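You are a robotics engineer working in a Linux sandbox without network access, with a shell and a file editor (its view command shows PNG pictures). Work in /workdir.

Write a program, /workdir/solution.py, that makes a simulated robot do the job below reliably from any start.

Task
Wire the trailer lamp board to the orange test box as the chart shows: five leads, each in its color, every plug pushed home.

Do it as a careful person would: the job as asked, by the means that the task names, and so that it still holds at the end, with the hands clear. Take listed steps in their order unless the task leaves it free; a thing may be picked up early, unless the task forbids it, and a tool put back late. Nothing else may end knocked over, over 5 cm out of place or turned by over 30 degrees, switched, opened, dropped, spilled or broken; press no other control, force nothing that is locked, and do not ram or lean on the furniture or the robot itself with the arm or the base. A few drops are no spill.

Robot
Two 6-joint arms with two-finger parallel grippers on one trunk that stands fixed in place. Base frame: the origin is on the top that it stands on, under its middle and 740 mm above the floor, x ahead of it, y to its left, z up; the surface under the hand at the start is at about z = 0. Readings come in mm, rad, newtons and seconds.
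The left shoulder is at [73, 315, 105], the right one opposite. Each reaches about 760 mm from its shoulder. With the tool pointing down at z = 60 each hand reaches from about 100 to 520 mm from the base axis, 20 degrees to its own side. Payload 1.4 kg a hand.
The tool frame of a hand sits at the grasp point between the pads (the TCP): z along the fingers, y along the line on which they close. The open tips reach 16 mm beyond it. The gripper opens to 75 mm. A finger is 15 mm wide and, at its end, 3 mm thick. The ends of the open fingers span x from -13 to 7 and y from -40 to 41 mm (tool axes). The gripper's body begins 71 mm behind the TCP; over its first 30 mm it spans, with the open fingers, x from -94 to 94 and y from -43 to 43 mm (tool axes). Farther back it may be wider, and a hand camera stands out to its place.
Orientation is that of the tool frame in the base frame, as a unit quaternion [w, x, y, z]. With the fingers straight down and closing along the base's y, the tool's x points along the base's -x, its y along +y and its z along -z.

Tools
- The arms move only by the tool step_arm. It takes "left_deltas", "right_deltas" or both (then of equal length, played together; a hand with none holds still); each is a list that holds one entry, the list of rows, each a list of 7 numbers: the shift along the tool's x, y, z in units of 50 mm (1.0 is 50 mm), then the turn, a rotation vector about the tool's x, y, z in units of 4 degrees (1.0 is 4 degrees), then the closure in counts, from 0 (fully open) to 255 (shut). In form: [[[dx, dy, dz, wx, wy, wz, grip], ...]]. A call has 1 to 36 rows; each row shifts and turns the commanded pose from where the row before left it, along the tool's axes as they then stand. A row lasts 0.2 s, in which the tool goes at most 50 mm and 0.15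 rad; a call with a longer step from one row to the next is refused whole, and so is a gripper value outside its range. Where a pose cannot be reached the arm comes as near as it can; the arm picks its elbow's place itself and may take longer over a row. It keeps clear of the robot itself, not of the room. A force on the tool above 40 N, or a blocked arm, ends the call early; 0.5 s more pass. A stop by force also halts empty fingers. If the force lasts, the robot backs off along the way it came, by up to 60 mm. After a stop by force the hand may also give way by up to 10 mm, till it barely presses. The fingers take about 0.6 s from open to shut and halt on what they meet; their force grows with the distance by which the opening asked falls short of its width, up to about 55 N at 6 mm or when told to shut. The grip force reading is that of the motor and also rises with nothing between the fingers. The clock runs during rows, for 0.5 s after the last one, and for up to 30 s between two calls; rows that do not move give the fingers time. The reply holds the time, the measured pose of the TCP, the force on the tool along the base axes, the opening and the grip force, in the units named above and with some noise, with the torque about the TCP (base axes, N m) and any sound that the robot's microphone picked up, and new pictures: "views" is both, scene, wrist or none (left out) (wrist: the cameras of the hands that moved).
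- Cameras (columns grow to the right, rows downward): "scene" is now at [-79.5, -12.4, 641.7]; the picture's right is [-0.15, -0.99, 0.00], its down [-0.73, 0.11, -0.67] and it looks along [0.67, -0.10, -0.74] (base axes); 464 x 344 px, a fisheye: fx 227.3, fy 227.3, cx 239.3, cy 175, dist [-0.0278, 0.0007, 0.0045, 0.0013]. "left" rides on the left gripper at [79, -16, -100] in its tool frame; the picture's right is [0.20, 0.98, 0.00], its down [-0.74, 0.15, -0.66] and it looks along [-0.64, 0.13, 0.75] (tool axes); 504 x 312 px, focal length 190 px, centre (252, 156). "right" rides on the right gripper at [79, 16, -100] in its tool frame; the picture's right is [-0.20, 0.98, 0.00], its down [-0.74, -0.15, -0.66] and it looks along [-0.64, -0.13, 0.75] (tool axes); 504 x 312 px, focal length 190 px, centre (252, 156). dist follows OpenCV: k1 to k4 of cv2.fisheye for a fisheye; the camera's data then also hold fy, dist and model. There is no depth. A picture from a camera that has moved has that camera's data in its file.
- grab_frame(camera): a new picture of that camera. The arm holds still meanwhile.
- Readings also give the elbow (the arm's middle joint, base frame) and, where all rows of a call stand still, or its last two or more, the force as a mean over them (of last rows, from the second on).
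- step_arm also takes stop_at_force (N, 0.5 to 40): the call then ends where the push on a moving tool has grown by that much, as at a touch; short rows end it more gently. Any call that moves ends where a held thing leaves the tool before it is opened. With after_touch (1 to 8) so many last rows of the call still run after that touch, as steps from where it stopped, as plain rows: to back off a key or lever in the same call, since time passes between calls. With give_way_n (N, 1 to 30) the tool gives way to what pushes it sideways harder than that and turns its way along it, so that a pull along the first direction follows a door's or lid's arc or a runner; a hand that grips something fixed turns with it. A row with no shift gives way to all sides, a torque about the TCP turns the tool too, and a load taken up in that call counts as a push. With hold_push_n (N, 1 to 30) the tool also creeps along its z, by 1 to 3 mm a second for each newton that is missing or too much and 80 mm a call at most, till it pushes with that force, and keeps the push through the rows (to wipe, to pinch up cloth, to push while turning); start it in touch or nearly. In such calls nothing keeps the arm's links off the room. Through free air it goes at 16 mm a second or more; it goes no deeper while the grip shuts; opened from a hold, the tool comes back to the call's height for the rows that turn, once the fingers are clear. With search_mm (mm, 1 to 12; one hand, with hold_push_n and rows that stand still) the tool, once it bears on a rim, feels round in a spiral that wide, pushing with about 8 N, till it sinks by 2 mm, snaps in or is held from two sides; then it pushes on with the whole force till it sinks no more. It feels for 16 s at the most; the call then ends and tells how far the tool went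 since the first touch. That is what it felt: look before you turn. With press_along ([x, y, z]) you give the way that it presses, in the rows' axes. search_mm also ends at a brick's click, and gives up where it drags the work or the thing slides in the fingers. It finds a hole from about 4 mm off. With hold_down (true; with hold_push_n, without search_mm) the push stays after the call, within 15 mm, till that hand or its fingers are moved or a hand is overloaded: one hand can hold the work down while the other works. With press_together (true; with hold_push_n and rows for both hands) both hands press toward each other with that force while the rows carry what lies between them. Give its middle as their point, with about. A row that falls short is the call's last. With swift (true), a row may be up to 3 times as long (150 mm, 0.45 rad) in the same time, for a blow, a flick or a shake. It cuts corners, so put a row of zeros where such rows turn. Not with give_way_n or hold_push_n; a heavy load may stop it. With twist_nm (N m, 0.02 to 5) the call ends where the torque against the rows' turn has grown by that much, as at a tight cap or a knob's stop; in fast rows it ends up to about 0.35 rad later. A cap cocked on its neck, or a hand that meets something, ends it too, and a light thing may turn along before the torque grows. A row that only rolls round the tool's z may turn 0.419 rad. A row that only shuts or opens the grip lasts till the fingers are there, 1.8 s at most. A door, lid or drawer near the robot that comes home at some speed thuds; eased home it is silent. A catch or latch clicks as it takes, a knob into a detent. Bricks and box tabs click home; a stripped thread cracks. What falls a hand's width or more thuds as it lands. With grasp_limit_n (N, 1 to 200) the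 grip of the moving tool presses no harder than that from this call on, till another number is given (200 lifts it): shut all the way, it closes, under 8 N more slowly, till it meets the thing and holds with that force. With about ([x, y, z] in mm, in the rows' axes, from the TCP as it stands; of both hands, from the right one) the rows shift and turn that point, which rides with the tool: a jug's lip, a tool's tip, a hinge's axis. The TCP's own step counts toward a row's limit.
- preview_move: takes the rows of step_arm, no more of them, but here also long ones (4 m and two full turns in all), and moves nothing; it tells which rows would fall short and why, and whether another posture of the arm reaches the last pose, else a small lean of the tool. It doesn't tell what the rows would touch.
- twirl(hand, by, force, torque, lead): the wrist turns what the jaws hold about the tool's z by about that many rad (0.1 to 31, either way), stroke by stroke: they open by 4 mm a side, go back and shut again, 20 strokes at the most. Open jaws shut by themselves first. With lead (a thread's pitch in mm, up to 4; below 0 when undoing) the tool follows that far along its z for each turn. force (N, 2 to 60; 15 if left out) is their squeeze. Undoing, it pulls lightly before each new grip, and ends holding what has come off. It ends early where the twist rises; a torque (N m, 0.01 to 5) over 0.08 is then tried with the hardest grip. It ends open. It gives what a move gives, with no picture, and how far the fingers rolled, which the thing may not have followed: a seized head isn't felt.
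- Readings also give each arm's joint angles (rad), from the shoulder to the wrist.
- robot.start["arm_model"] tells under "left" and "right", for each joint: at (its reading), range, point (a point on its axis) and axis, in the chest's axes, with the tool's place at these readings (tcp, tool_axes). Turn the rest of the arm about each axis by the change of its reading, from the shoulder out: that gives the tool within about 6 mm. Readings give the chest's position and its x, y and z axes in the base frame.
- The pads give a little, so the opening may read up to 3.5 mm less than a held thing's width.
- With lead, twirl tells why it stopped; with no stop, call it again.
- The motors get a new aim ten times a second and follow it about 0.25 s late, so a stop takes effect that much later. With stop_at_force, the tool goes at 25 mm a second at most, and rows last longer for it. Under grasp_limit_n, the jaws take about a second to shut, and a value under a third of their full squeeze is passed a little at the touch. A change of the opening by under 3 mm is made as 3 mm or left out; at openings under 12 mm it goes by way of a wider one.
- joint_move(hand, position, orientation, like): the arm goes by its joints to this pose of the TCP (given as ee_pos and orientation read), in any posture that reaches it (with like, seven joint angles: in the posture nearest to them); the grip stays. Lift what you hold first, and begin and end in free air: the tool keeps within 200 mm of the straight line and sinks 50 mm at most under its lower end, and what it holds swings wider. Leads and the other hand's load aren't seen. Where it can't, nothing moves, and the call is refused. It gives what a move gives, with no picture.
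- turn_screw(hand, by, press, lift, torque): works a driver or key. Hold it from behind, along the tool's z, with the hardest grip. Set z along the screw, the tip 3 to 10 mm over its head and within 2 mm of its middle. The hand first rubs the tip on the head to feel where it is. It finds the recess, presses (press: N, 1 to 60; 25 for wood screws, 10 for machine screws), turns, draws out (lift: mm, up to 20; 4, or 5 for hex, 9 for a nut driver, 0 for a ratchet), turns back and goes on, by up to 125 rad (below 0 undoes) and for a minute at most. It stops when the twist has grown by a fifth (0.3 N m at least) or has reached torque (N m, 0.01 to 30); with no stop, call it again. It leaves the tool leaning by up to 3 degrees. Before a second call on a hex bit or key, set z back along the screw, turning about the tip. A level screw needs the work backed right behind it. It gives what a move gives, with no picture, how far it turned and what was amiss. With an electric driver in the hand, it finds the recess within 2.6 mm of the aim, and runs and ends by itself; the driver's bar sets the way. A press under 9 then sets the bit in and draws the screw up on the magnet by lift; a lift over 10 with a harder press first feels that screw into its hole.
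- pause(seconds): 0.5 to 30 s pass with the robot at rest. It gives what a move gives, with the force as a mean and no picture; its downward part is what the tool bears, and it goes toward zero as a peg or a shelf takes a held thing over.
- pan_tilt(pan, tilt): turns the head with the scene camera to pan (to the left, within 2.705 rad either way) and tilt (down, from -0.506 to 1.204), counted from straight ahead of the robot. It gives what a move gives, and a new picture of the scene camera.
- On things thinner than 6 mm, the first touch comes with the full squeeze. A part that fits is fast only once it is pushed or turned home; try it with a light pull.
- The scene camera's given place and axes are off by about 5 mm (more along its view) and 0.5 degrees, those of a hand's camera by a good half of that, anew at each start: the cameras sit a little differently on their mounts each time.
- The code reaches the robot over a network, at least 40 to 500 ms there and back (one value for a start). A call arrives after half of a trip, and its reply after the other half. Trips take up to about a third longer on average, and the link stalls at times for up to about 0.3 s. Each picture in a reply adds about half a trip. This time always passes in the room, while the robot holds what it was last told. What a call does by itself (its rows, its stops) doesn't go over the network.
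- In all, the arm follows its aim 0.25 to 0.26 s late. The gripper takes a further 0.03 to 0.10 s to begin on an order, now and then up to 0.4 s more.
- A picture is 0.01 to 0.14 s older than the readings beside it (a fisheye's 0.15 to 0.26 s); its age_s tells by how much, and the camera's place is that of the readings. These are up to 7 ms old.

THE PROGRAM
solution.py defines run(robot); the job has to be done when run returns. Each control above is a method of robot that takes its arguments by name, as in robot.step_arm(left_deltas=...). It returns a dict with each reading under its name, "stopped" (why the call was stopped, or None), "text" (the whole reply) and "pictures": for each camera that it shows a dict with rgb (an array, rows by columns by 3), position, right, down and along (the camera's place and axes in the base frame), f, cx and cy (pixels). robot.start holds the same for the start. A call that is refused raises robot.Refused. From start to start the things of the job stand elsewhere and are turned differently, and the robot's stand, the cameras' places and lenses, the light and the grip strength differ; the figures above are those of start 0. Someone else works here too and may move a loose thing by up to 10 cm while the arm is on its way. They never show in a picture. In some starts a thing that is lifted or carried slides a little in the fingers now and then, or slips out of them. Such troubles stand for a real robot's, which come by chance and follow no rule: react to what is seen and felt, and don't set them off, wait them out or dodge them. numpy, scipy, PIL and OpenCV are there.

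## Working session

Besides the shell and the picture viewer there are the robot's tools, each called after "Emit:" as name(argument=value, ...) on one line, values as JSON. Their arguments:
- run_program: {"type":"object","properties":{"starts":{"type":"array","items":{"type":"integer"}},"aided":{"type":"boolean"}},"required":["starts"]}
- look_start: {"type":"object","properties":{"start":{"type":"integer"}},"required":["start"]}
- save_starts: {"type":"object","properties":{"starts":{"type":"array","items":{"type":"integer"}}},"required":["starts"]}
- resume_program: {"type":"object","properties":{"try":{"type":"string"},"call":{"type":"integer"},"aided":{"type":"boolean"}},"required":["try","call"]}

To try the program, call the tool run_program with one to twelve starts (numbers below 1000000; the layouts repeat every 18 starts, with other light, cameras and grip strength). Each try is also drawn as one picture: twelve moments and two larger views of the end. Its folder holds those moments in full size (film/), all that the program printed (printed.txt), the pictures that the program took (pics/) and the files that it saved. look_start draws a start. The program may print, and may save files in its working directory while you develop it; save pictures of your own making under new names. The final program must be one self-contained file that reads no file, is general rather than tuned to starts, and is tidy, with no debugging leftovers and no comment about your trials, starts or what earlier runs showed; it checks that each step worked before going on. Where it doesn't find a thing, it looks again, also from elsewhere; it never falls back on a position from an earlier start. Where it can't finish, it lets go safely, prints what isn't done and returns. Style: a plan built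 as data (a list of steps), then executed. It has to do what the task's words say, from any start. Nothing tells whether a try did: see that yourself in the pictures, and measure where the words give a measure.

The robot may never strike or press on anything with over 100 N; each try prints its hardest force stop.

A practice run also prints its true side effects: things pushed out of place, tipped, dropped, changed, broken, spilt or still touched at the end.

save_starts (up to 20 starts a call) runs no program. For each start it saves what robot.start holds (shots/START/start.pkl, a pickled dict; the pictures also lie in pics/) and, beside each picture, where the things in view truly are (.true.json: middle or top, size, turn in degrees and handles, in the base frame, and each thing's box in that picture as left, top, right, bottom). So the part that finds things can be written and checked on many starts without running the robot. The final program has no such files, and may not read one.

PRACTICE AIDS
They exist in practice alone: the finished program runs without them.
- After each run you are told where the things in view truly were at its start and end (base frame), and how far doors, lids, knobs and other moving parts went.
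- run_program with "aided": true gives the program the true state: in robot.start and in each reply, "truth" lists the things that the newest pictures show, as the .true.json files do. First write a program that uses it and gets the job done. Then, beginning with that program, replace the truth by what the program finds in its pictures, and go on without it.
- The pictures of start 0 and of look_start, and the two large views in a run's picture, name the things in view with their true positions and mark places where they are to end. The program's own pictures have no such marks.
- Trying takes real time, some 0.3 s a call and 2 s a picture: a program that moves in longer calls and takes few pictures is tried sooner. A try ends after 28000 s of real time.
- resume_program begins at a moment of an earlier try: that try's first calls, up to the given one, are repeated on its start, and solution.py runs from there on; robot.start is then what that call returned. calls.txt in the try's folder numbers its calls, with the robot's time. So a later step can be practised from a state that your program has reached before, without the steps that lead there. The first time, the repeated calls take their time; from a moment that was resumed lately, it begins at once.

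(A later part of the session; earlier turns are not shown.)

Emit:
run_program(starts=[148,149,150,151,152,153,154,155,156,157,158,159], aided=false)

```text
start 148: the program ran to its end; ended at 2350 s after 885 calls; force stops 0; side effects: none; picture: runs/053_start148/film.png
truly, at the start (base frame, mm): white test lead middle [383.0, 563.0, 5.0]; white bullet plug middle [257.0, 571.0, 7.0], turned 99.0 degrees; white bullet plug middle [262.0, 539.0, 7.0], turned 99.0 degrees; brown test lead middle [433.0, -321.0, 2.0]; brown bullet plug middle [320.0, -262.0, 7.0], turned 70.0 degrees; brown bullet plug middle [309.0, -292.0, 6.0], turned 70.0 degrees; yellow test lead middle [496.0, 588.0, 2.0]; yellow bullet plug middle [368.0, 583.0, 7.0], turned 100.0 degrees; yellow bullet plug middle [374.0, 551.0, 7.0], turned 100.0 degrees; green test lead middle [558.0, -238.0, 2.0]; green bullet plug middle [430.0, -231.0, 7.0], turned 94.0 degrees; green bullet plug middle [433.0, -263.0, 7.0], turned 94.0 degrees; blue test lead middle [580.0, 450.0, 2.0]; wiring chart middle [581.0, 54.0, 133.0], turned -90.0 degrees; trailer lamp board middle [410.0, 90.0, 46.0], turned -90.0 degrees; five way test box middle [270.0, 90.0, 24.0], turned -90.0 degrees
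truly, at the end (base frame, mm): white test lead middle [340.0, 100.0, 66.0]; white bullet plug middle [392.0, 90.0, 51.0], turned -42.0 degrees; brown test lead middle [384.0, 66.0, 65.0]; brown bullet plug middle [392.0, 20.0, 51.0], turned 73.0 degrees; yellow test lead middle [354.0, 115.0, 72.0]; yellow bullet plug middle [392.0, 240.0, 51.0], turned 118.0 degrees; green test lead middle [379.0, -17.0, 69.0]; green bullet plug middle [392.0, -60.0, 51.0], turned -131.0 degrees; blue test lead middle [329.0, 53.0, 79.0]; blue bullet plug middle [392.0, 160.0, 55.0], turned -177.0 degrees; blue bullet plug middle [282.0, -10.0, 60.0], turned -3.0 degrees; five way test box middle [270.0, 90.0, 24.0], turned -90.0 degrees; trailer lamp board middle [410.0, 90.0, 46.0], turned -90.0 degrees
hand_over: the green plug has turned in the right hand
hand_over: the yellow plug has turned in the right hand
All five leads are wired.

start 149: the program ran to its end; ended at 3383 s after 1349 calls; force stops 0; side effects: none; picture: runs/053_start149/film.png
truly, at the start (base frame, mm): white test lead middle [310.0, 738.0, 2.0]; brown test lead middle [519.0, -140.0, 2.0]; brown bullet plug middle [405.0, -81.0, 6.0], turned 70.0 degrees; brown bullet plug middle [394.0, -111.0, 7.0], turned 70.0 degrees; yellow test lead middle [382.0, 603.0, 5.0]; green test lead middle [407.0, -41.0, 2.0]; green bullet plug middle [289.0, -89.0, 7.0], turned 119.0 degrees; green bullet plug middle [304.0, -117.0, 7.0], turned 119.0 degrees; blue test lead middle [498.0, 719.0, 2.0]; blue bullet plug middle [408.0, 629.0, 7.0], turned 128.0 degrees; trailer lamp board middle [360.0, 240.0, 46.0], turned -90.0 degrees; wiring chart middle [540.0, 264.0, 133.0], turned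 -88.0 degrees; five way test box middle [220.0, 240.0, 24.0], turned -90.0 degrees; clevis end middle [681.0, -601.0, 203.0], turned -54.0 degrees
truly, at the end (base frame, mm): white test lead middle [321.0, 318.0, 89.0]; white bullet plug middle [232.0, 340.0, 60.0], turned 169.0 degrees; white bullet plug middle [342.0, 240.0, 51.0], turned 97.0 degrees; brown test lead middle [323.0, 193.0, 69.0]; brown bullet plug middle [232.0, 290.0, 60.0], turned -11.0 degrees; brown bullet plug middle [342.0, 170.0, 51.0], turned 123.0 degrees; yellow test lead middle [334.0, 287.0, 77.0]; yellow bullet plug middle [342.0, 390.0, 51.0], turned -87.0 degrees; yellow bullet plug middle [232.0, 240.0, 60.0], turned 121.0 degrees; green test lead middle [320.0, 185.0, 65.0]; green bullet plug middle [342.0, 90.0, 51.0], turned 111.0 degrees; green bullet plug middle [232.0, 190.0, 60.0], turned 76.0 degrees; blue test lead middle [309.0, 217.0, 76.0]; blue bullet plug middle [342.0, 310.0, 51.0], turned -145.0 degrees; blue bullet plug middle [232.0, 140.0, 60.0], turned -174.0 degrees; five way test box middle [220.0, 240.0, 24.0], turned -90.0 degrees
insert: the white plug doesn't go home in the lamp board
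insert: the white plug doesn't go home in the lamp board
take_loose_end: no white plug is seen where it can be taken
take_other_end: the right arm was stopped: out of reach
take_other_end: the right hand missed the white plug
take_other_end: no yellow plug is seen where it can be taken
take_other_end: no yellow plug is seen where it can be taken
All five leads are wired.

start 150: the program ran to its end; ended at 2333 s after 849 calls; force stops 1, the hardest at 40 N; side effects: none; picture: runs/053_start150/film.png
truly, at the start (base frame, mm): white test lead middle [381.0, 650.0, 3.0]; brown test lead middle [509.0, -203.0, 2.0]; brown bullet plug middle [390.0, -155.0, 7.0], turned 75.0 degrees; brown bullet plug middle [382.0, -186.0, 6.0], turned 75.0 degrees; yellow test lead middle [377.0, 601.0, 4.0]; green test lead middle [453.0, -285.0, 2.0]; green bullet plug middle [337.0, -231.0, 6.0], turned 72.0 degrees; green bullet plug middle [327.0, -261.0, 6.0], turned 72.0 degrees; blue test lead middle [579.0, 517.0, 2.0]; blue bullet plug middle [467.0, 456.0, 7.0], turned 126.0 degrees; blue bullet plug middle [485.0, 430.0, 7.0], turned 126.0 degrees; trailer lamp board middle [415.0, 131.0, 46.0], turned -91.0 degrees; five way test box middle [270.0, 140.0, 24.0], turned -90.0 degrees; wiring chart middle [612.0, 158.0, 133.0], turned -89.0 degrees
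truly, at the end (base frame, mm): white test lead middle [321.0, 137.0, 69.0]; white bullet plug middle [282.0, 240.0, 60.0], turned -135.0 degrees; white bullet plug middle [397.0, 131.0, 51.0], turned -146.0 degrees; brown test lead middle [389.0, 136.0, 73.0]; brown bullet plug middle [395.0, 61.0, 51.0], turned -176.0 degrees; brown bullet plug middle [282.0, 190.0, 60.0], turned 89.0 degrees; yellow test lead middle [349.0, 169.0, 86.0]; yellow bullet plug middle [400.0, 281.0, 51.0], turned 26.0 degrees; yellow bullet plug middle [282.0, 140.0, 60.0], turned 163.0 degrees; green test lead middle [385.0, 55.0, 61.0]; green bullet plug middle [282.0, 90.0, 60.0], turned 133.0 degrees; green bullet plug middle [394.0, -19.0, 51.0], turned 43.0 degrees; blue test lead middle [378.0, 90.0, 69.0]; blue bullet plug middle [282.0, 40.0, 60.0], turned -35.0 degrees; blue bullet plug middle [398.0, 201.0, 51.0], turned -138.0 degrees; five way test box middle [270.0, 140.0, 24.0], turned -90.0 degrees
hand_over: the brown plug has turned in the right hand
All five leads are wired.

start 151: the program ran to its end; ended at 2274 s after 868 calls; force stops 0; side effects: none; picture: runs/053_start151/film.png
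truly, at the start (base frame, mm): white test lead middle [333.0, 531.0, 6.0]; brown test lead middle [507.0, -360.0, 2.0]; brown bullet plug middle [386.0, -317.0, 7.0], turned 77.0 degrees; brown bullet plug middle [379.0, -348.0, 6.0], turned 77.0 degrees; yellow test lead middle [405.0, 557.0, 2.0]; yellow bullet plug middle [288.0, 504.0, 7.0], turned 107.0 degrees; green test lead middle [432.0, -492.0, 1.0]; green bullet plug middle [315.0, -441.0, 6.0], turned 73.0 degrees; green bullet plug middle [306.0, -472.0, 6.0], turned 73.0 degrees; blue test lead middle [491.0, 468.0, 2.0]; blue bullet plug middle [364.0, 454.0, 7.0], turned 103.0 degrees; blue bullet plug middle [371.0, 423.0, 7.0], turned 103.0 degrees; trailer lamp board middle [360.0, 40.0, 46.0], turned -90.0 degrees; wiring chart middle [550.0, 35.0, 133.0], turned -88.0 degrees; five way test box middle [220.0, 40.0, 24.0], turned -90.0 degrees
truly, at the end (base frame, mm): white test lead middle [293.0, 48.0, 72.0]; white bullet plug middle [342.0, 40.0, 51.0], turned 44.0 degrees; brown test lead middle [300.0, 56.0, 63.0]; brown bullet plug middle [342.0, -30.0, 51.0], turned -149.0 degrees; brown bullet plug middle [232.0, 90.0, 60.0], turned 99.0 degrees; yellow test lead middle [303.0, 77.0, 70.0]; yellow bullet plug middle [232.0, 40.0, 60.0], turned -50.0 degrees; green test lead middle [332.0, -31.0, 61.0]; green bullet plug middle [232.0, -10.0, 60.0], turned 84.0 degrees; green bullet plug middle [342.0, -110.0, 51.0], turned 71.0 degrees; blue test lead middle [307.0, 34.0, 77.0]; blue bullet plug middle [232.0, -60.0, 60.0], turned -53.0 degrees; blue bullet plug middle [341.0, 110.0, 51.0], turned 150.0 degrees; five way test box middle [220.0, 40.0, 24.0], turned -90.0 degrees
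All five leads are wired.

start 152: the program ran to its end; ended at 2740 s after 994 calls; force stops 0; side effects: none; picture: runs/053_start152/film.png
truly, at the start (base frame, mm): white test lead middle [558.0, 712.0, 2.0]; white bullet plug middle [431.0, 708.0, 7.0], turned 99.0 degrees; white bullet plug middle [436.0, 676.0, 6.0], turned 99.0 degrees; brown test lead middle [376.0, -87.0, 2.0]; brown bullet plug middle [252.0, -121.0, 7.0], turned 112.0 degrees; brown bullet plug middle [265.0, -150.0, 6.0], turned 112.0 degrees; yellow test lead middle [409.0, 522.0, 2.0]; yellow bullet plug middle [299.0, 583.0, 7.0], turned 62.0 degrees; green test lead middle [514.0, -409.0, -9.0]; green bullet plug middle [403.0, -351.0, 6.0], turned 67.0 degrees; green bullet plug middle [390.0, -380.0, 7.0], turned 67.0 degrees; blue test lead middle [541.0, 429.0, 2.0]; trailer lamp board middle [410.0, 140.0, 46.0], turned -90.0 degrees
truly, at the end (base frame, mm): white test lead middle [330.0, 154.0, 116.0]; white bullet plug middle [400.0, 139.0, 51.0], turned 171.0 degrees; brown test lead middle [354.0, 125.0, 55.0]; brown bullet plug middle [282.0, 190.0, 60.0], turned -54.0 degrees; brown bullet plug middle [403.0, 69.0, 51.0], turned 24.0 degrees; yellow test lead middle [377.0, 187.0, 70.0]; yellow bullet plug middle [282.0, 140.0, 60.0], turned -3.0 degrees; yellow bullet plug middle [394.0, 289.0, 51.0], turned -146.0 degrees; green test lead middle [396.0, 27.0, 70.0]; green bullet plug middle [282.0, 90.0, 60.0], turned 134.0 degrees; green bullet plug middle [406.0, -11.0, 51.0], turned 27.0 degrees; blue test lead middle [368.0, 98.0, 69.0]; blue bullet plug middle [398.0, 209.0, 51.0], turned -142.0 degrees; blue bullet plug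 middle [282.0, 40.0, 60.0], turned 21.0 degrees; five way test box middle [270.0, 140.0, 24.0], turned -90.0 degrees; trailer lamp board middle [418.0, 139.0, 46.0], turned -88.0 degrees
hand_over: the brown plug has turned in the right hand
hand_over: the brown plug has turned in the right hand
insert: things on the bench have changed
All five leads are wired.

start 153: the program ran to its end; ended at 2600 s after 870 calls; force stops 1, the hardest at 40 N; side effects: none; picture: runs/053_start153/film.png
truly, at the start (base frame, mm): white test lead middle [399.0, 651.0, 2.0]; white bullet plug middle [305.0, 608.0, 7.0], turned 84.0 degrees; brown test lead middle [629.0, -215.0, 2.0]; brown bullet plug middle [507.0, -251.0, 6.0], turned 99.0 degrees; yellow test lead middle [524.0, 613.0, 2.0]; yellow bullet plug middle [397.0, 627.0, 7.0], turned 91.0 degrees; yellow bullet plug middle [397.0, 595.0, 6.0], turned 91.0 degrees; green test lead middle [443.0, -316.0, 2.0]; green bullet plug middle [322.0, -362.0, 7.0], turned 124.0 degrees; green bullet plug middle [340.0, -389.0, 6.0], turned 124.0 degrees; blue test lead middle [473.0, 423.0, 2.0]; blue bullet plug middle [357.0, 476.0, 7.0], turned 73.0 degrees; blue bullet plug middle [347.0, 446.0, 7.0], turned 73.0 degrees; trailer lamp board middle [419.0, 141.0, 46.0], turned -91.0 degrees; wiring chart middle [600.0, 109.0, 133.0], turned -89.0 degrees
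truly, at the end (base frame, mm): white test lead middle [328.0, 155.0, 61.0]; white bullet plug middle [282.0, 240.0, 60.0], turned 137.0 degrees; white bullet plug middle [401.0, 141.0, 51.0], turned -131.0 degrees; brown test lead middle [391.0, 162.0, 66.0]; brown bullet plug middle [282.0, 190.0, 60.0], turned 99.0 degrees; brown bullet plug middle [400.0, 71.0, 51.0], turned 88.0 degrees; yellow test lead middle [381.0, 181.0, 92.0]; yellow bullet plug middle [282.0, 140.0, 60.0], turned -24.0 degrees; yellow bullet plug middle [404.0, 291.0, 51.0], turned -80.0 degrees; green test lead middle [386.0, 75.0, 80.0]; green bullet plug middle [399.0, -8.0, 51.0], turned 14.0 degrees; green bullet plug middle [282.0, 90.0, 60.0], turned -5.0 degrees; blue test lead middle [374.0, 118.0, 71.0]; blue bullet plug middle [402.0, 211.0, 51.0], turned -167.0 degrees; blue bullet plug middle [282.0, 40.0, 60.0], turned 64.0 degrees; five way test box middle [270.0, 140.0, 24.0], turned -90.0 degrees
All five leads are wired.

start 154: the program ran to its end; ended at 2071 s after 813 calls; force stops 0; side effects: none; picture: runs/053_start154/film.png
truly, at the start (base frame, mm): white test lead middle [432.0, 800.0, 2.0]; brown test lead middle [522.0, -44.0, 2.0]; brown bullet plug middle [404.0, -93.0, 7.0], turned 120.0 degrees; brown bullet plug middle [420.0, -121.0, 7.0], turned 120.0 degrees; yellow test lead middle [504.0, 705.0, 2.0]; yellow bullet plug middle [377.0, 721.0, 7.0], turned 90.0 degrees; yellow bullet plug middle [377.0, 689.0, 7.0], turned 90.0 degrees; green test lead middle [400.0, -259.0, 2.0]; blue test lead middle [471.0, 602.0, 2.0]; blue bullet plug middle [346.0, 630.0, 7.0], turned 84.0 degrees; blue bullet plug middle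 [343.0, 598.0, 7.0], turned 84.0 degrees; five way test box middle [270.0, 240.0, 24.0], turned -90.0 degrees
truly, at the end (base frame, mm): white test lead middle [304.0, 230.0, 82.0]; white bullet plug middle [282.0, 340.0, 60.0], turned -70.0 degrees; white bullet plug middle [400.0, 237.0, 51.0], turned -84.0 degrees; brown test lead middle [375.0, 227.0, 63.0]; brown bullet plug middle [396.0, 168.0, 51.0], turned -121.0 degrees; brown bullet plug middle [282.0, 290.0, 60.0], turned 163.0 degrees; yellow test lead middle [357.0, 294.0, 85.0]; yellow bullet plug middle [282.0, 240.0, 60.0], turned -80.0 degrees; yellow bullet plug middle [407.0, 387.0, 51.0], turned -37.0 degrees; green test lead middle [317.0, 88.0, 54.0]; green bullet plug middle [282.0, 190.0, 60.0], turned -37.0 degrees; green bullet plug middle [392.0, 88.0, 51.0], turned 107.0 degrees; blue test lead middle [395.0, 195.0, 81.0]; blue bullet plug middle [403.0, 307.0, 51.0], turned -48.0 degrees; blue bullet plug middle [282.0, 140.0, 60.0], turned 89.0 degrees; five way test box middle [270.0, 240.0, 24.0], turned -90.0 degrees
drop_left: the left arm was stopped: out of reach
All five leads are wired.

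start 155: the program ran to its end; ended at 3377 s after 1457 calls; force stops 2, the hardest at 40 N; side effects: none; picture: runs/053_start155/film.png
truly, at the start (base frame, mm): white test lead middle [463.0, 633.0, 2.0]; white bullet plug middle [337.0, 656.0, 7.0], turned 87.0 degrees; brown test lead middle [412.0, -237.0, 2.0]; brown bullet plug middle [288.0, -266.0, 7.0], turned 111.0 degrees; brown bullet plug middle [299.0, -296.0, 7.0], turned 111.0 degrees; yellow test lead middle [405.0, 475.0, 2.0]; yellow bullet plug middle [293.0, 447.0, 7.0], turned 87.0 degrees; yellow bullet plug middle [291.0, 415.0, 7.0], turned 87.0 degrees; green test lead middle [376.0, -441.0, 2.0]; green bullet plug middle [260.0, -387.0, 7.0], turned 72.0 degrees; blue test lead middle [514.0, 431.0, 2.0]; blue bullet plug middle [386.0, 442.0, 7.0], turned 92.0 degrees; blue bullet plug middle [388.0, 410.0, 7.0], turned 92.0 degrees; trailer lamp board middle [413.0, 98.0, 46.0], turned -90.0 degrees; five way test box middle [270.0, 90.0, 24.0], turned -90.0 degrees; wiring chart middle [594.0, 103.0, 133.0], turned -91.0 degrees
truly, at the end (base frame, mm): white test lead middle [321.0, 91.0, 82.0]; white bullet plug middle [282.0, 190.0, 60.0], turned -62.0 degrees; white bullet plug middle [396.0, 98.0, 51.0], turned -126.0 degrees; brown test lead middle [323.0, 62.0, 64.0]; brown bullet plug middle [395.0, 28.0, 51.0], turned 60.0 degrees; brown bullet plug middle [282.0, 140.0, 60.0], turned 134.0 degrees; yellow test lead middle [365.0, 137.0, 60.0]; yellow bullet plug middle [282.0, 90.0, 60.0], turned 164.0 degrees; yellow bullet plug middle [396.0, 248.0, 51.0], turned -107.0 degrees; green test lead middle [377.0, -2.0, 64.0]; green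 bullet plug middle [282.0, 40.0, 60.0], turned -69.0 degrees; green bullet plug middle [394.0, -52.0, 51.0], turned -129.0 degrees; blue test lead middle [384.0, 60.0, 70.0]; blue bullet plug middle [396.0, 168.0, 51.0], turned -128.0 degrees; blue bullet plug middle [282.0, -10.0, 60.0], turned 5.0 degrees; five way test box middle [270.0, 90.0, 24.0], turned -90.0 degrees
take_other_end: no green plug is seen where it can be taken
take_other_end: no green plug is seen where it can be taken
take_other_end: no green plug is seen where it can be taken
insert: the brown plug doesn't go home in the lamp board
insert: the brown plug doesn't go home in the lamp board
All five leads are wired.

start 156: the program ran to its end; ended at 2379 s after 906 calls; force stops 1, the hardest at 40 N; side effects: none; picture: runs/053_start156/film.png
truly, at the start (base frame, mm): white test lead middle [376.0, 665.0, 2.0]; white bullet plug middle [256.0, 708.0, 7.0], turned 78.0 degrees; white bullet plug middle [249.0, 677.0, 7.0], turned 78.0 degrees; brown test lead middle [443.0, -287.0, 2.0]; brown bullet plug middle [353.0, -197.0, 7.0], turned 52.0 degrees; brown bullet plug middle [333.0, -223.0, 7.0], turned 52.0 degrees; yellow test lead middle [430.0, 553.0, 3.0]; yellow bullet plug middle [300.0, 535.0, 6.0], turned 106.0 degrees; yellow bullet plug middle [317.0, 505.0, 6.0], turned 99.0 degrees; green test lead middle [375.0, -229.0, 6.0]; green bullet plug middle [252.0, -202.0, 7.0], turned 86.0 degrees; green bullet plug middle [250.0, -234.0, 6.0], turned 86.0 degrees; blue test lead middle [469.0, 557.0, 5.0]; blue bullet plug middle [352.0, 619.0, 6.0], turned 70.0 degrees; blue bullet plug middle [346.0, 578.0, 7.0], turned 71.0 degrees; trailer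 lamp board middle [409.0, 138.0, 46.0], turned -90.0 degrees
truly, at the end (base frame, mm): white test lead middle [316.0, 136.0, 83.0]; white bullet plug middle [391.0, 139.0, 51.0], turned -90.0 degrees; brown test lead middle [391.0, 142.0, 95.0]; brown bullet plug middle [390.0, 68.0, 51.0], turned -101.0 degrees; brown bullet plug middle [282.0, 190.0, 60.0], turned -13.0 degrees; yellow test lead middle [346.0, 175.0, 92.0]; yellow bullet plug middle [282.0, 140.0, 60.0], turned 1.0 degrees; yellow bullet plug middle [392.0, 288.0, 51.0], turned -101.0 degrees; green test lead middle [388.0, 84.0, 104.0]; green bullet plug middle [282.0, 90.0, 60.0], turned 122.0 degrees; green bullet plug middle [390.0, -11.0, 51.0], turned -176.0 degrees; blue test lead middle [360.0, 124.0, 94.0]; blue bullet plug middle [282.0, 40.0, 60.0], turned -89.0 degrees; blue bullet plug middle [391.0, 209.0, 51.0], turned 87.0 degrees; five way test box middle [270.0, 140.0, 24.0], turned -90.0 degrees; trailer lamp board middle [409.0, 138.0, 46.0], turned -90.0 degrees
take_other_end: the right hand missed the green plug
drop_left: the left arm was stopped: out of reach
All five leads are wired.

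start 157: the program ran to its end; ended at 2371 s after 923 calls; force stops 1, the hardest at 40 N; side effects: none; picture: runs/053_start157/film.png
truly, at the start (base frame, mm): white test lead middle [390.0, 592.0, 2.0]; white bullet plug middle [274.0, 538.0, 7.0], turned 122.0 degrees; white bullet plug middle [291.0, 511.0, 6.0], turned 122.0 degrees; brown test lead middle [469.0, -277.0, 6.0]; brown bullet plug middle [348.0, -289.0, 8.0], turned -96.0 degrees; brown bullet plug middle [344.0, -309.0, 7.0], turned -70.0 degrees; yellow test lead middle [591.0, 488.0, 2.0]; yellow bullet plug middle [491.0, 570.0, 7.0], turned 61.0 degrees; yellow bullet plug middle [476.0, 540.0, 6.0], turned 60.0 degrees; green test lead middle [509.0, -278.0, 4.0]; green bullet plug middle [397.0, -217.0, 6.0], turned 69.0 degrees; green bullet plug middle [386.0, -246.0, 6.0], turned 72.0 degrees; blue test lead middle [594.0, 532.0, 5.0]; trailer lamp board middle [410.0, 90.0, 46.0], turned -90.0 degrees; wiring chart middle [592.0, 55.0, 133.0], turned -92.0 degrees; five way test box middle [270.0, 90.0, 24.0], turned -90.0 degrees
truly, at the end (base frame, mm): white test lead middle [316.0, 80.0, 77.0]; white bullet plug middle [282.0, 190.0, 60.0], turned -144.0 degrees; white bullet plug middle [392.0, 90.0, 51.0], turned -73.0 degrees; brown test lead middle [350.0, 44.0, 71.0]; brown bullet plug middle [282.0, 140.0, 60.0], turned -97.0 degrees; brown bullet plug middle [392.0, 20.0, 51.0], turned -36.0 degrees; yellow test lead middle [385.0, 121.0, 70.0]; yellow bullet plug middle [282.0, 90.0, 60.0], turned 167.0 degrees; yellow bullet plug middle [392.0, 240.0, 51.0], turned 115.0 degrees; green test lead middle [383.0, -20.0, 65.0]; green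 bullet plug middle [392.0, -60.0, 51.0], turned -153.0 degrees; green bullet plug middle [282.0, 40.0, 60.0], turned -94.0 degrees; blue test lead middle [392.0, 69.0, 88.0]; blue bullet plug middle [392.0, 160.0, 51.0], turned -109.0 degrees; blue bullet plug middle [282.0, -10.0, 60.0], turned 179.0 degrees; five way test box middle [270.0, 90.0, 24.0], turned -90.0 degrees
hand_over: the green plug has turned in the right hand
All five leads are wired.

start 158: the program ran to its end; ended at 2291 s after 870 calls; force stops 1, the hardest at 40 N; side effects: none; picture: runs/053_start158/film.png
truly, at the start (base frame, mm): white test lead middle [337.0, 553.0, 2.0]; brown test lead middle [334.0, -234.0, 2.0]; brown bullet plug middle [217.0, -182.0, 6.0], turned 73.0 degrees; brown bullet plug middle [208.0, -213.0, 7.0], turned 73.0 degrees; yellow test lead middle [354.0, 465.0, 2.0]; green test lead middle [568.0, -222.0, 2.0]; green bullet plug middle [442.0, -244.0, 6.0], turned 107.0 degrees; green bullet plug middle [451.0, -275.0, 7.0], turned 107.0 degrees; blue test lead middle [547.0, 360.0, 2.0]; blue bullet plug middle [423.0, 388.0, 7.0], turned 85.0 degrees; blue bullet plug middle [420.0, 356.0, 7.0], turned 85.0 degrees; trailer lamp board middle [364.0, 97.0, 46.0], turned -89.0 degrees; wiring chart middle [559.0, 93.0, 133.0], turned -91.0 degrees; five way test box middle [220.0, 90.0, 24.0], turned -90.0 degrees
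truly, at the end (base frame, mm): white test lead middle [270.0, 86.0, 65.0]; white bullet plug middle [347.0, 97.0, 51.0], turned -142.0 degrees; white bullet plug middle [232.0, 190.0, 60.0], turned -85.0 degrees; brown test lead middle [316.0, 52.0, 72.0]; brown bullet plug middle [232.0, 140.0, 60.0], turned -48.0 degrees; brown bullet plug middle [348.0, 27.0, 51.0], turned 169.0 degrees; yellow test lead middle [294.0, 127.0, 83.0]; yellow bullet plug middle [232.0, 90.0, 60.0], turned -27.0 degrees; yellow bullet plug middle [343.0, 247.0, 51.0], turned -145.0 degrees; green test lead middle [292.0, 9.0, 60.0]; green bullet plug middle [350.0, -53.0, 51.0], turned -96.0 degrees; green bullet plug middle [232.0, 40.0, 60.0], turned 75.0 degrees; blue test lead middle [333.0, 51.0, 96.0]; blue bullet plug middle [232.0, -10.0, 60.0], turned -16.0 degrees; blue bullet plug middle [345.0, 167.0, 51.0], turned -152.0 degrees; five way test box middle [220.0, 90.0, 24.0], turned -90.0 degrees
hand_over: the green plug has turned in the right hand
All five leads are wired.

start 159: the program ran to its end; ended at 2702 s after 978 calls; force stops 0; side effects: none; picture: runs/053_start159/film.png
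truly, at the start (base frame, mm): white test lead middle [574.0, 676.0, 2.0]; white bullet plug middle [446.0, 673.0, 7.0], turned 99.0 degrees; white bullet plug middle [451.0, 641.0, 6.0], turned 99.0 degrees; brown test lead middle [557.0, -179.0, 2.0]; brown bullet plug middle [439.0, -130.0, 7.0], turned 75.0 degrees; brown bullet plug middle [431.0, -161.0, 6.0], turned 75.0 degrees; yellow test lead middle [428.0, 492.0, 2.0]; yellow bullet plug middle [301.0, 505.0, 7.0], turned 91.0 degrees; yellow bullet plug middle [302.0, 473.0, 7.0], turned 91.0 degrees; green test lead middle [447.0, -279.0, 2.0]; green bullet plug middle [326.0, -321.0, 7.0], turned 117.0 degrees; green bullet plug middle [341.0, -350.0, 7.0], turned 117.0 degrees; blue test lead middle [373.0, 563.0, 2.0]; blue bullet plug middle [249.0, 594.0, 6.0], turned 83.0 degrees; blue bullet plug middle [246.0, 563.0, 6.0], turned 83.0 degrees; five way test box middle [270.0, 140.0, 24.0], turned -90.0 degrees
truly, at the end (base frame, mm): white test lead middle [348.0, 138.0, 81.0]; white bullet plug middle [394.0, 137.0, 51.0], turned -137.0 degrees; brown test lead middle [382.0, 113.0, 69.0]; brown bullet plug middle [282.0, 190.0, 60.0], turned 127.0 degrees; brown bullet plug middle [393.0, 67.0, 51.0], turned 135.0 degrees; yellow test lead middle [376.0, 172.0, 67.0]; yellow bullet plug middle [282.0, 140.0, 60.0], turned 2.0 degrees; yellow bullet plug middle [398.0, 287.0, 51.0], turned 180.0 degrees; green test lead middle [374.0, 75.0, 61.0]; green bullet plug middle [391.0, -13.0, 51.0], turned 138.0 degrees; green bullet plug middle [282.0, 90.0, 60.0], turned 97.0 degrees; blue test lead middle [332.0, 106.0, 83.0]; blue bullet plug middle [396.0, 207.0, 51.0], turned -161.0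 degrees; blue bullet plug middle [282.0, 40.0, 61.0], turned 49.0 degrees; five way test box middle [270.0, 140.0, 24.0], turned -90.0 degrees; trailer lamp board middle [412.0, 136.0, 46.0], turned -91.0 degrees
insert: something holds the left hand back
insert: something holds the left hand back
take_loose_end: no yellow plug is seen where it can be taken
All five leads are wired.
```

```bash
cd /workdir; ls runs/053_start148 runs/053_start148/film; ls runs/053_start148/pics | tail -30; tail -120 runs/053_start148/calls.txt | cut -c1-260
```

```text
runs/053_start148:
calls.txt
film
film.png
pics
printed.txt
solution.py

runs/053_start148/film:
00_0s.png
01_43s.png
02_100s.png
03_218s.png
04_348s.png
05_543s.png
06_745s.png
07_928s.png
08_1154s.png
09_1582s.png
10_1962s.png
11_2350s.png
876_left.json
876_left.png
878_left.json
878_left.png
885_left.json
885_left.png
890_left.json
890_left.png
898_left.json
898_left.png
904_left.json
904_left.png
906_left.json
906_left.png
918_left.json
918_left.png
923_left.json
923_left.png
925_left.json
925_left.png
927_left.json
927_left.png
933_left.json
933_left.png
939_left.json
939_left.png
951_left.json
951_left.png
953_left.json
953_left.png
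766 2059.8 s step_arm
767 2061.1 s step_arm
768 2062.1 s step_arm
769 2063.3 s step_arm
770 2064.4 s step_arm
771 2066.9 s step_arm
772 2068.0 s step_arm
773 2069.2 s step_arm
774 2071.4 s step_arm
775 2072.3 s step_arm
776 2080.5 s step_arm
777 2081.3 s step_arm
778 2089.2 s step_arm
779 2092.8 s step_arm
780 2098.3 s step_arm
781 2101.0 s pause
782 2109.0 s step_arm
783 2113.2 s step_arm
784 2116.9 s step_arm
785 2117.8 s step_arm
786 2119.9 s step_arm
787 2129.5 s step_arm
788 2130.3 s step_arm
789 2132.2 s step_arm
790 2133.0 s step_arm
791 2134.2 s step_arm
792 2135.4 s step_arm
793 2136.4 s step_arm
794 2138.1 s step_arm
795 2139.5 s step_arm
796 2140.5 s step_arm
797 2141.6 s step_arm
798 2142.6 s step_arm
799 2144.8 s step_arm
800 2146.1 s step_arm
801 2147.1 s step_arm
802 2149.6 s step_arm
803 2150.8 s step_arm
804 2153.2 s step_arm
805 2163.5 s step_arm
806 2167.2 s step_arm
807 2168.0 s step_arm
808 2171.6 s step_arm
809 2172.4 s step_arm
810 2175.0 s step_arm
811 2175.8 s step_arm
812 2178.2 s step_arm
813 2179.5 s step_arm
814 2180.5 s step_arm
815 2181.5 s step_arm
816 2184.2 s step_arm
817 2185.0 s step_arm
818 2186.3 s step_arm
819 2187.6 s step_arm
820 2188.8 s step_arm
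821 2192.2 s step_arm
822 2193.1 s step_arm
823 2195.8 s step_arm
824 2199.2 s step_arm
825 2200.4 s step_arm
826 2204.9 s step_arm
827 2206.1 s step_arm
828 2208.4 s step_arm
829 2211.0 s step_arm
830 2211.9 s step_arm
831 2223.5 s step_arm
832 2225.4 s step_arm
833 2229.6 s step_arm
834 2230.7 s step_arm
835 2236.1 s step_arm
836 2236.9 s step_arm
837 2239.5 s step_arm
838 2240.4 s step_arm
839 2242.5 s step_arm
840 2243.5 s step_arm
841 2244.6 s step_arm
842 2245.8 s step_arm
843 2246.8 s step_arm
844 2247.9 s step_arm
845 2248.9 s step_arm
846 2250.8 s step_arm
847 2251.8 s step_arm
848 2253.0 s step_arm
849 2255.2 s step_arm
850 2256.1 s step_arm
851 2264.4 s step_arm
852 2268.2 s step_arm
853 2276.1 s step_arm
854 2276.9 s step_arm
855 2277.8 s step_arm
856 2281.7 s step_arm
857 2282.6 s step_arm
858 2285.2 s step_arm
859 2286.1 s step_arm
860 2288.6 s step_arm
861 2289.6 s step_arm
862 2290.7 s step_arm
863 2293.5 s step_arm
864 2294.3 s step_arm
865 2296.1 s step_arm
866 2297.3 s step_arm
867 2298.3 s step_arm
868 2299.4 s step_arm
869 2302.6 s step_arm
870 2303.4 s step_arm
871 2305.9 s step_arm
872 2309.2 s step_arm
873 2310.4 s step_arm
874 2315.3 s step_arm
875 2320.9 s step_arm
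876 2324.8 s step_arm
877 2327.6 s step_arm
878 2332.8 s step_arm
879 2334.1 s step_arm
880 2336.3 s step_arm
881 2338.9 s step_arm
882 2339.8 s step_arm
883 2343.4 s step_arm
884 2344.2 s step_arm
885 2349.5 s step_arm
```

View /workdir/runs/053_start148/film.png

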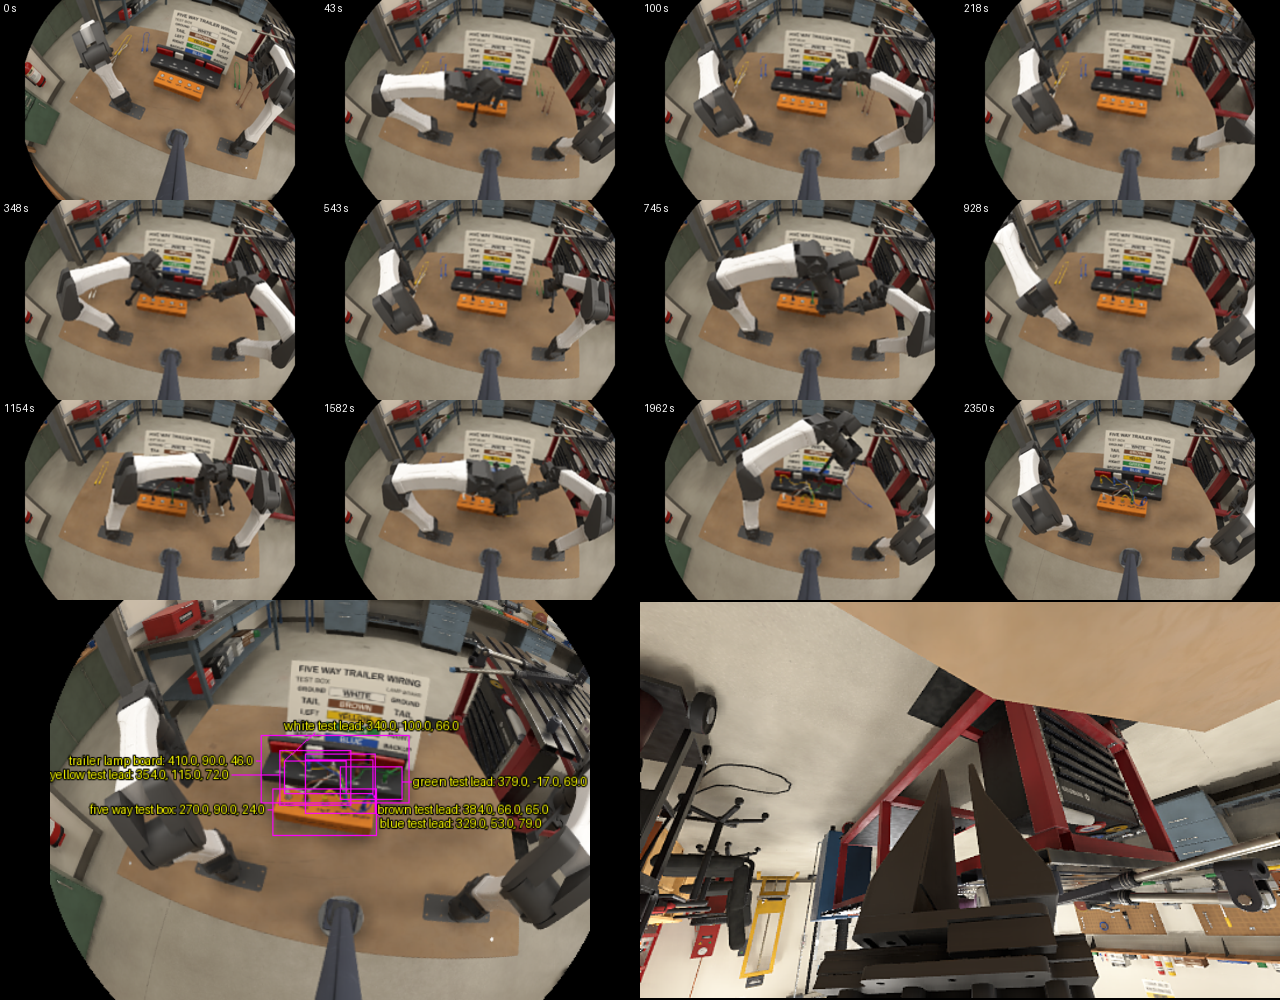

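```bash
cd /workdir; ls runs/053_start148/pics | grep png | tail -60 | tr '\n' ' '; echo; sed -n 690,766p runs/053_start148/calls.txt | awk '{printf "%s:%s:%s  ", $1,$2,$4}'; echo; cat dev/sheet.py; cat runs/053_start148/pics/953_left.json
```

```text
586_left.png 591_left.png 594_left.png 602_left.png 604_left.png 608_left.png 610_left.png 638_right.png 641_right.png 643_right.png 660_left.png 663_left.png 671_left.png 681_right.png 685_right.png 688_right.png 700_left.png 702_left.png 704_left.png 713_left.png 718_left.png 725_left.png 732_left.png 745_left.png 747_left.png 754_left.png 760_left.png 762_left.png 764_left.png 769_left.png 773_left.png 780_left.png 782_left.png 785_left.png 787_left.png 803_right.png 806_right.png 808_right.png 829_left.png 831_left.png 842_left.png 852_right.png 855_right.png 857_right.png 874_left.png 876_left.png 878_left.png 885_left.png 890_left.png 898_left.png 904_left.png 906_left.png 918_left.png 923_left.png 925_left.png 927_left.png 933_left.png 939_left.png 951_left.png 953_left.png 
690:1834.7:step_arm  691:1849.3:step_arm  692:1850.9:step_arm  693:1858.8:step_arm  694:1865.6:step_arm  695:1866.4:step_arm  696:1870.0:step_arm  697:1870.9:step_arm  698:1873.2:step_arm  699:1874.0:step_arm  700:1876.5:step_arm  701:1877.7:step_arm  702:1878.7:step_arm  703:1882.0:step_arm  704:1882.8:step_arm  705:1884.3:step_arm  706:1885.5:step_arm  707:1888.2:step_arm  708:1889.0:step_arm  709:1892.5:step_arm  710:1895.2:step_arm  711:1899.4:step_arm  712:1900.7:step_arm  713:1902.3:step_arm  714:1904.9:step_arm  715:1905.8:step_arm  716:1910.8:step_arm  717:1911.6:step_arm  718:1914.5:step_arm  719:1917.8:step_arm  720:1918.6:step_arm  721:1921.1:step_arm  722:1921.9:step_arm  723:1923.4:step_arm  724:1924.7:step_arm  725:1925.8:step_arm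  726:1928.0:step_arm  727:1929.2:step_arm  728:1932.3:step_arm  729:1938.5:step_arm  730:1940.0:step_arm  731:1950.4:step_arm  732:1951.2:step_arm  733:1953.8:pause  734:1961.9:step_arm  735:1966.7:step_arm  736:1971.1:step_arm  737:1971.9:step_arm  738:1975.3:step_arm  739:1979.6:step_arm  740:1980.4:step_arm  741:1982.1:step_arm  742:1982.9:step_arm  743:1984.2:step_arm  744:1985.3:step_arm  745:1986.7:step_arm  746:1988.2:step_arm  747:1989.2:step_arm  748:1990.2:step_arm  749:1991.2:step_arm  750:1992.9:step_arm  751:1994.1:step_arm  752:1996.6:step_arm  753:2007.2:step_arm  754:2008.5:step_arm  755:2010.8:step_arm  756:2012.4:step_arm  757:2024.9:step_arm  758:2029.9:step_arm  759:2042.5:step_arm  760:2043.5:step_arm  761:2051.3:step_arm  762:2053.1:step_arm  763:2054.0:step_arm  764:2056.8:step_arm  765:2057.6:step_arm  766:2059.8:step_arm  
import sys,glob,cv2,numpy as np,os
# sheet.py RUN cols scale crop(x0,y0,x1,y1|-) names...
run,cols,scale,crop=sys.argv[1],int(sys.argv[2]),float(sys.argv[3]),sys.argv[4]
files=sorted(glob.glob(f'/workdir/runs/{run}/pics/*.png'),key=lambda f:int(os.path.basename(f).split('_')[0]))
num=lambda f:int(os.path.basename(f).split('_')[0])
sel=[]
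for a in sys.argv[5:]:
    lo,hi=(map(int,a.split('-')) if '-' in a else (int(a),int(a)))
    sel+=[f for f in files if lo<=num(f)<=hi and 'scene' not in f]
ims=[]
for f in sel:
    im=cv2.imread(f)
    if crop!='-':
        x0,y0,x1,y1=map(int,crop.split(',')); im=im[y0:y1,x0:x1]
    im=cv2.resize(im,None,fx=scale,fy=scale,interpolation=cv2.INTER_CUBIC if scale>1 else cv2.INTER_AREA)
    cv2.putText(im,os.path.basename(f)[:-4],(3,14),0,0.5,(255,0,255),1,cv2.LINE_AA); ims.append(im)
while len(ims)%cols: ims.append(0*ims[0])
cv2.imwrite('/workdir/sheet.png',np.vstack([np.hstack(ims[i:i+cols]) for i in range(0,len(ims),cols)]))
print(len(sel))
{"position": [267.0, 140.9, 244.6], "right": [0.2627, 0.9527, -0.1523], "down": [0.5818, -0.0305, 0.8127], "along": [0.7697, -0.3021, -0.5624], "f": 189.7, "cx": 252.0, "cy": 156.0, "age_s": 0.101}
```

```bash
cd /workdir; sed -n 395,660p src/g_work.py
```

```text
# ---------------------------------------------------------------- setting plugs

class Seat:
    """The left hand's work at one socket. Places are those of the pin's tip as the arm reads them."""

    def __init__(self, bench, panel, index):
        self.bench, self.hand, self.socket, self.level = bench, bench.left, panel.sockets()[index], panel.height
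        self.turn, self.top = plan_insertion(bench, self.hand, self.hand.hold, self.socket)
        self.axes = about(2, self.turn)[:3, :2].T

    def over(self, height, aside=(0, 0), tilt=(0, 0)):
        mouth = pose(self.socket + aside @ self.axes, tilt @ self.axes)
        return mouth @ upright((PIN + height) * UP, self.turn) @ inv(self.hand.hold)

    @property
    def tip(self):
        return apply(self.hand.hold, [0, 0, PIN])

    @property
    def place(self):
        return apply(self.hand.pose, self.tip)

    def aim(self, *heights):
        """Comes down over the socket as the camera shows it; gives the way from its centre to a cord that lies over it, or None."""
        faults = []
        for height in heights:
            picture = self.hand.look()
            if not self.bench.inspect(picture):
                self.hand.line(self.over(self.top - PIN))
                raise Trouble("things on the bench have changed")
            rings = find_rings(picture, self.socket[2], self.socket - 34, self.socket + 34)
            near = [ring for ring in rings if size(ring - self.socket) < 22]
            guess = near[0] if near else self.socket
            centre, share = fit_ring(picture, guess)
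            note('hover', self.hand, PlugSight(picture, 'blue', self.hand.table), self.hand.pose @ self.hand.hold)  #dev
            say('   socket', (centre - self.socket)[:2], round(share, 2), len(near))  #dev
            if share > 0.5 and size(centre - guess) < 7:
                self.socket = centre
            faults.append(roundness_faults(picture, self.socket))
            self.hand.line(self.over(height))
        faults = np.min(faults, 0).max(1)
        say('   faults', faults.max().round(2), 10 * faults.argmax())  #dev
        return COMPASS[faults.argmax()] if faults.max() > 0.7 else None

    def sweep(self, way):
        """Pushes a cord off the socket with the pin, passing beside the hole and as far as the fingers have room."""
        path = np.array([self.over(0, self.axes @ (along * way + 8 * np.cross(UP, way))) for along in range(-13, 36, 4)])
        balls, radii = hand_shape(12)
        blocked = (self.bench.off_panels(apply(path[4:], balls)) - radii).min(1) < 3
        end = path[3 + np.argmax(np.r_[blocked, True])]
        say('   sweep', way, blocked * 1)  #dev
        for T in (raised(path[0], 8), path[0], end, raised(end, 30), self.over(30)):
            self.hand.line(T, pace=5, free=False)

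    def touch(self, aside):
        """Sets the tip down; gives how deep it sank and, if the ring shows, the way from the tip to its centre."""
        self.hand.settle(self.over(2, aside), self.tip)
        self.hand.press(self.over(-3, aside), 4, self.tip)
        picture = self.hand.look()
        centre, share = fit_ring(picture, self.place - aside @ self.axes)
        depth, miss = self.socket[2] - self.place[2], centre - self.place
        note('touch', self.hand, PlugSight(picture, 'blue', self.hand.table), self.hand.pose @ self.hand.hold)  #dev
        say('   sunk', round(depth, 1), 'aside', np.array(aside), 'miss', self.axes @ miss, round(share, 2), np.array(self.hand.reply['left_ft_force']))  #dev
        return depth, miss + aside @ self.axes if share > 0.5 else np.zeros(3)

    def enter(self):
        """Feels the panel's level beside the hole, then tries the hole till the pin sinks in."""
        for _ in range(3):
            depth, miss = self.touch(np.array([0, 5.0]))
            self.socket = self.socket + miss + (2.5 - depth) * UP
            self.hand.line(self.over(3, (0, 5)), free=False)
            if abs(depth - 2.5) < 3:
                break
        for attempt, ahead in enumerate([0, 0, 0, 0, 1.5, -1.5, 3, -3, 5, -5, 7, -7, 9, -9, 2, -2, 4, -4, 6, -6]):
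            depth, miss = self.touch(np.array([ahead, RANDOM.normal(0, 0.06 * attempt)]))
            if depth > 4.7:
                self.socket = np.r_[self.place[:2], self.socket[2]]
                return True
            self.socket = self.socket + 0.7 * np.clip(miss, -4, 4)
            self.hand.line(self.over(3), free=False)
        return False

    def push(self, force, tilt=(0, 0)):
        with suppress(Trouble):
            self.hand.press(self.over(-PIN, tilt=tilt), force, self.tip)
        say('   pushed', force, np.degrees(tilt), self.hand.seated, self.place - self.socket, 'tips', round(apply(self.hand.pose, [6, 0, 15])[2] - self.level, 1), np.array(self.hand.reply['left_ft_force']))  #dev

    def shift_hold(self, rise):
        """Takes the plug higher up while it stands in the socket."""
        hand = self.hand
        plug, goal = raised(hand.pose @ hand.hold, 2), raised(hand.pose, rise + 2)
        hand.open_to(18)
        hand.line(goal, free=False)
        hand.settle(goal)
        hand.hold = between_pads(hand, plug)
        if not hand.close_on_sleeve(13.8):
            raise Trouble("the left hand has lost the plug at the socket")

    def push_home(self):
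        """Pushes till the plug snaps in, rocking it if it binds; then seats it with a last push and eases off.
        Fingertips that have come down on the panel would keep the plug up, and take it higher."""
        rocks = [rad(lean) * np.array([np.cos(way), np.sin(way)]) for lean in (3, 6) for way in rad([90, 270, 0, 180])]
        before = self.hand.seated
        for pushes in ([(8,), (14,)], [(15, tilt) for tilt in rocks[:4]] + [(20, tilt) for tilt in [(0, 0)] + rocks]):
            for push in pushes:
                if self.hand.seated <= before:
                    self.push(*push)
            self.push(15)
            self.push(4)
            if apply(self.hand.pose, [6, 0, 15])[2] < self.level + 3:
                self.shift_hold(9)
                self.push(15)
                self.push(4)
            if self.hand.seated > before:
                return True
        return False


def insert(bench):
    """Sets the plug that the left hand holds in the next of its sockets, pushes it home and lets go."""
    hand, colour = bench.left, bench.colour
    panel, index = next(seat for seat in bench.seats(colour) if seat not in bench.plugged)
    seat = Seat(bench, panel, index)
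    carry(bench, [seat.over(seat.top - PIN), seat.over(0)])
    peek(bench, 'top', hand)  #dev
    cord = seat.aim(30, 8, 3)
    for side in (1, 1, -1, 1):
        if cord is not None:
            seat.sweep(side * cord)
            cord = seat.aim(8, 3)
    if not (seat.enter() and seat.push_home()):
        hand.line(seat.over(seat.top - PIN), free=False)
        raise Trouble(f"the {colour} plug doesn't go home in the {panel.name}")
    leave = seat.over(seat.top - PIN)
    hand.open_to(28)
    hand.hold = hand.kind = None
    bench.plugged[panel, index] = colour
    hand.line(backed(hand.pose, 30))
    note('after', hand, hand.sight(colour), upright(seat.socket))  #dev
    say('   truth', [(t['centre'], t['tilt']) for t in hand.reply.get('truth') or [] if t['name'] == colour + ' bullet plug'])  #dev
    hand.line(leave, pace=GENTLY)
    bench.inspect(hand.look())


def check_wiring(bench):
    """Looks over the sockets, and on from elsewhere while a plug that was heard to come out isn't found."""
    sockets = np.vstack([panel.sockets() for panel in bench.panels])
    for _, picture in scan(bench, [bench.left], sockets, np.ones(len(sockets)), 8):
        bench.inspect(picture)
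        note('check', bench.left, PlugSight(picture, 'blue', bench.left.table))  #dev
        if not bench.popped:
            break


def withdraw(bench):
    for hand in bench.hands:
        bench.park(hand)


def unplug(bench):
    """Draws the end that is set out again, to get at the other by lifting the lead."""
    hand, colour, (panel, index) = bench.left, bench.colour, bench.own_sockets()[0]
    bench.park(bench.right)
    hand.hold = hold_behind(rad(25))
    seat = Seat(bench, panel, index)
    hand.open_to(28)
    bench.travel(hand, hand.joints(seat.over(seat.top - PIN))[0])
    hand.line(backed(seat.over(-PIN), 30))
    sight = hand.sight(colour)
    plug, score = fit_plug([sight], upright(seat.socket, seat.turn), (4, 4, 0, 0, 0, 0))
    note('unplug', hand, sight, plug)  #dev
    say('   seen', round(score, 2), plug[:3, 3] - seat.socket)  #dev
    if score > 0.25:
        seat.socket = plug[:3, 3]
    hand.line(seat.over(-PIN))
    hand.settle(seat.over(-PIN))
    if not hand.close_on_sleeve(13.8):
        raise Trouble(f"the left hand missed the {colour} plug")
    for force in (6, 12, 18, 24):
        hand.press(seat.over(-PIN + 4), -force, seat.tip)
        say('   pulled', force, seat.place - seat.socket, np.array(hand.reply['left_ft_force'])); peek(bench, 'pulled', hand)  #dev
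        if seat.place[2] > seat.socket[2]:
            break
    else:
        hand.press(seat.over(-PIN), 0, seat.tip)
        raise Trouble(f"the {colour} plug doesn't come out")
    del bench.plugged[panel, index]
    hand.kind = "back"
    hand.line(seat.over(seat.top - PIN), free=False)
```

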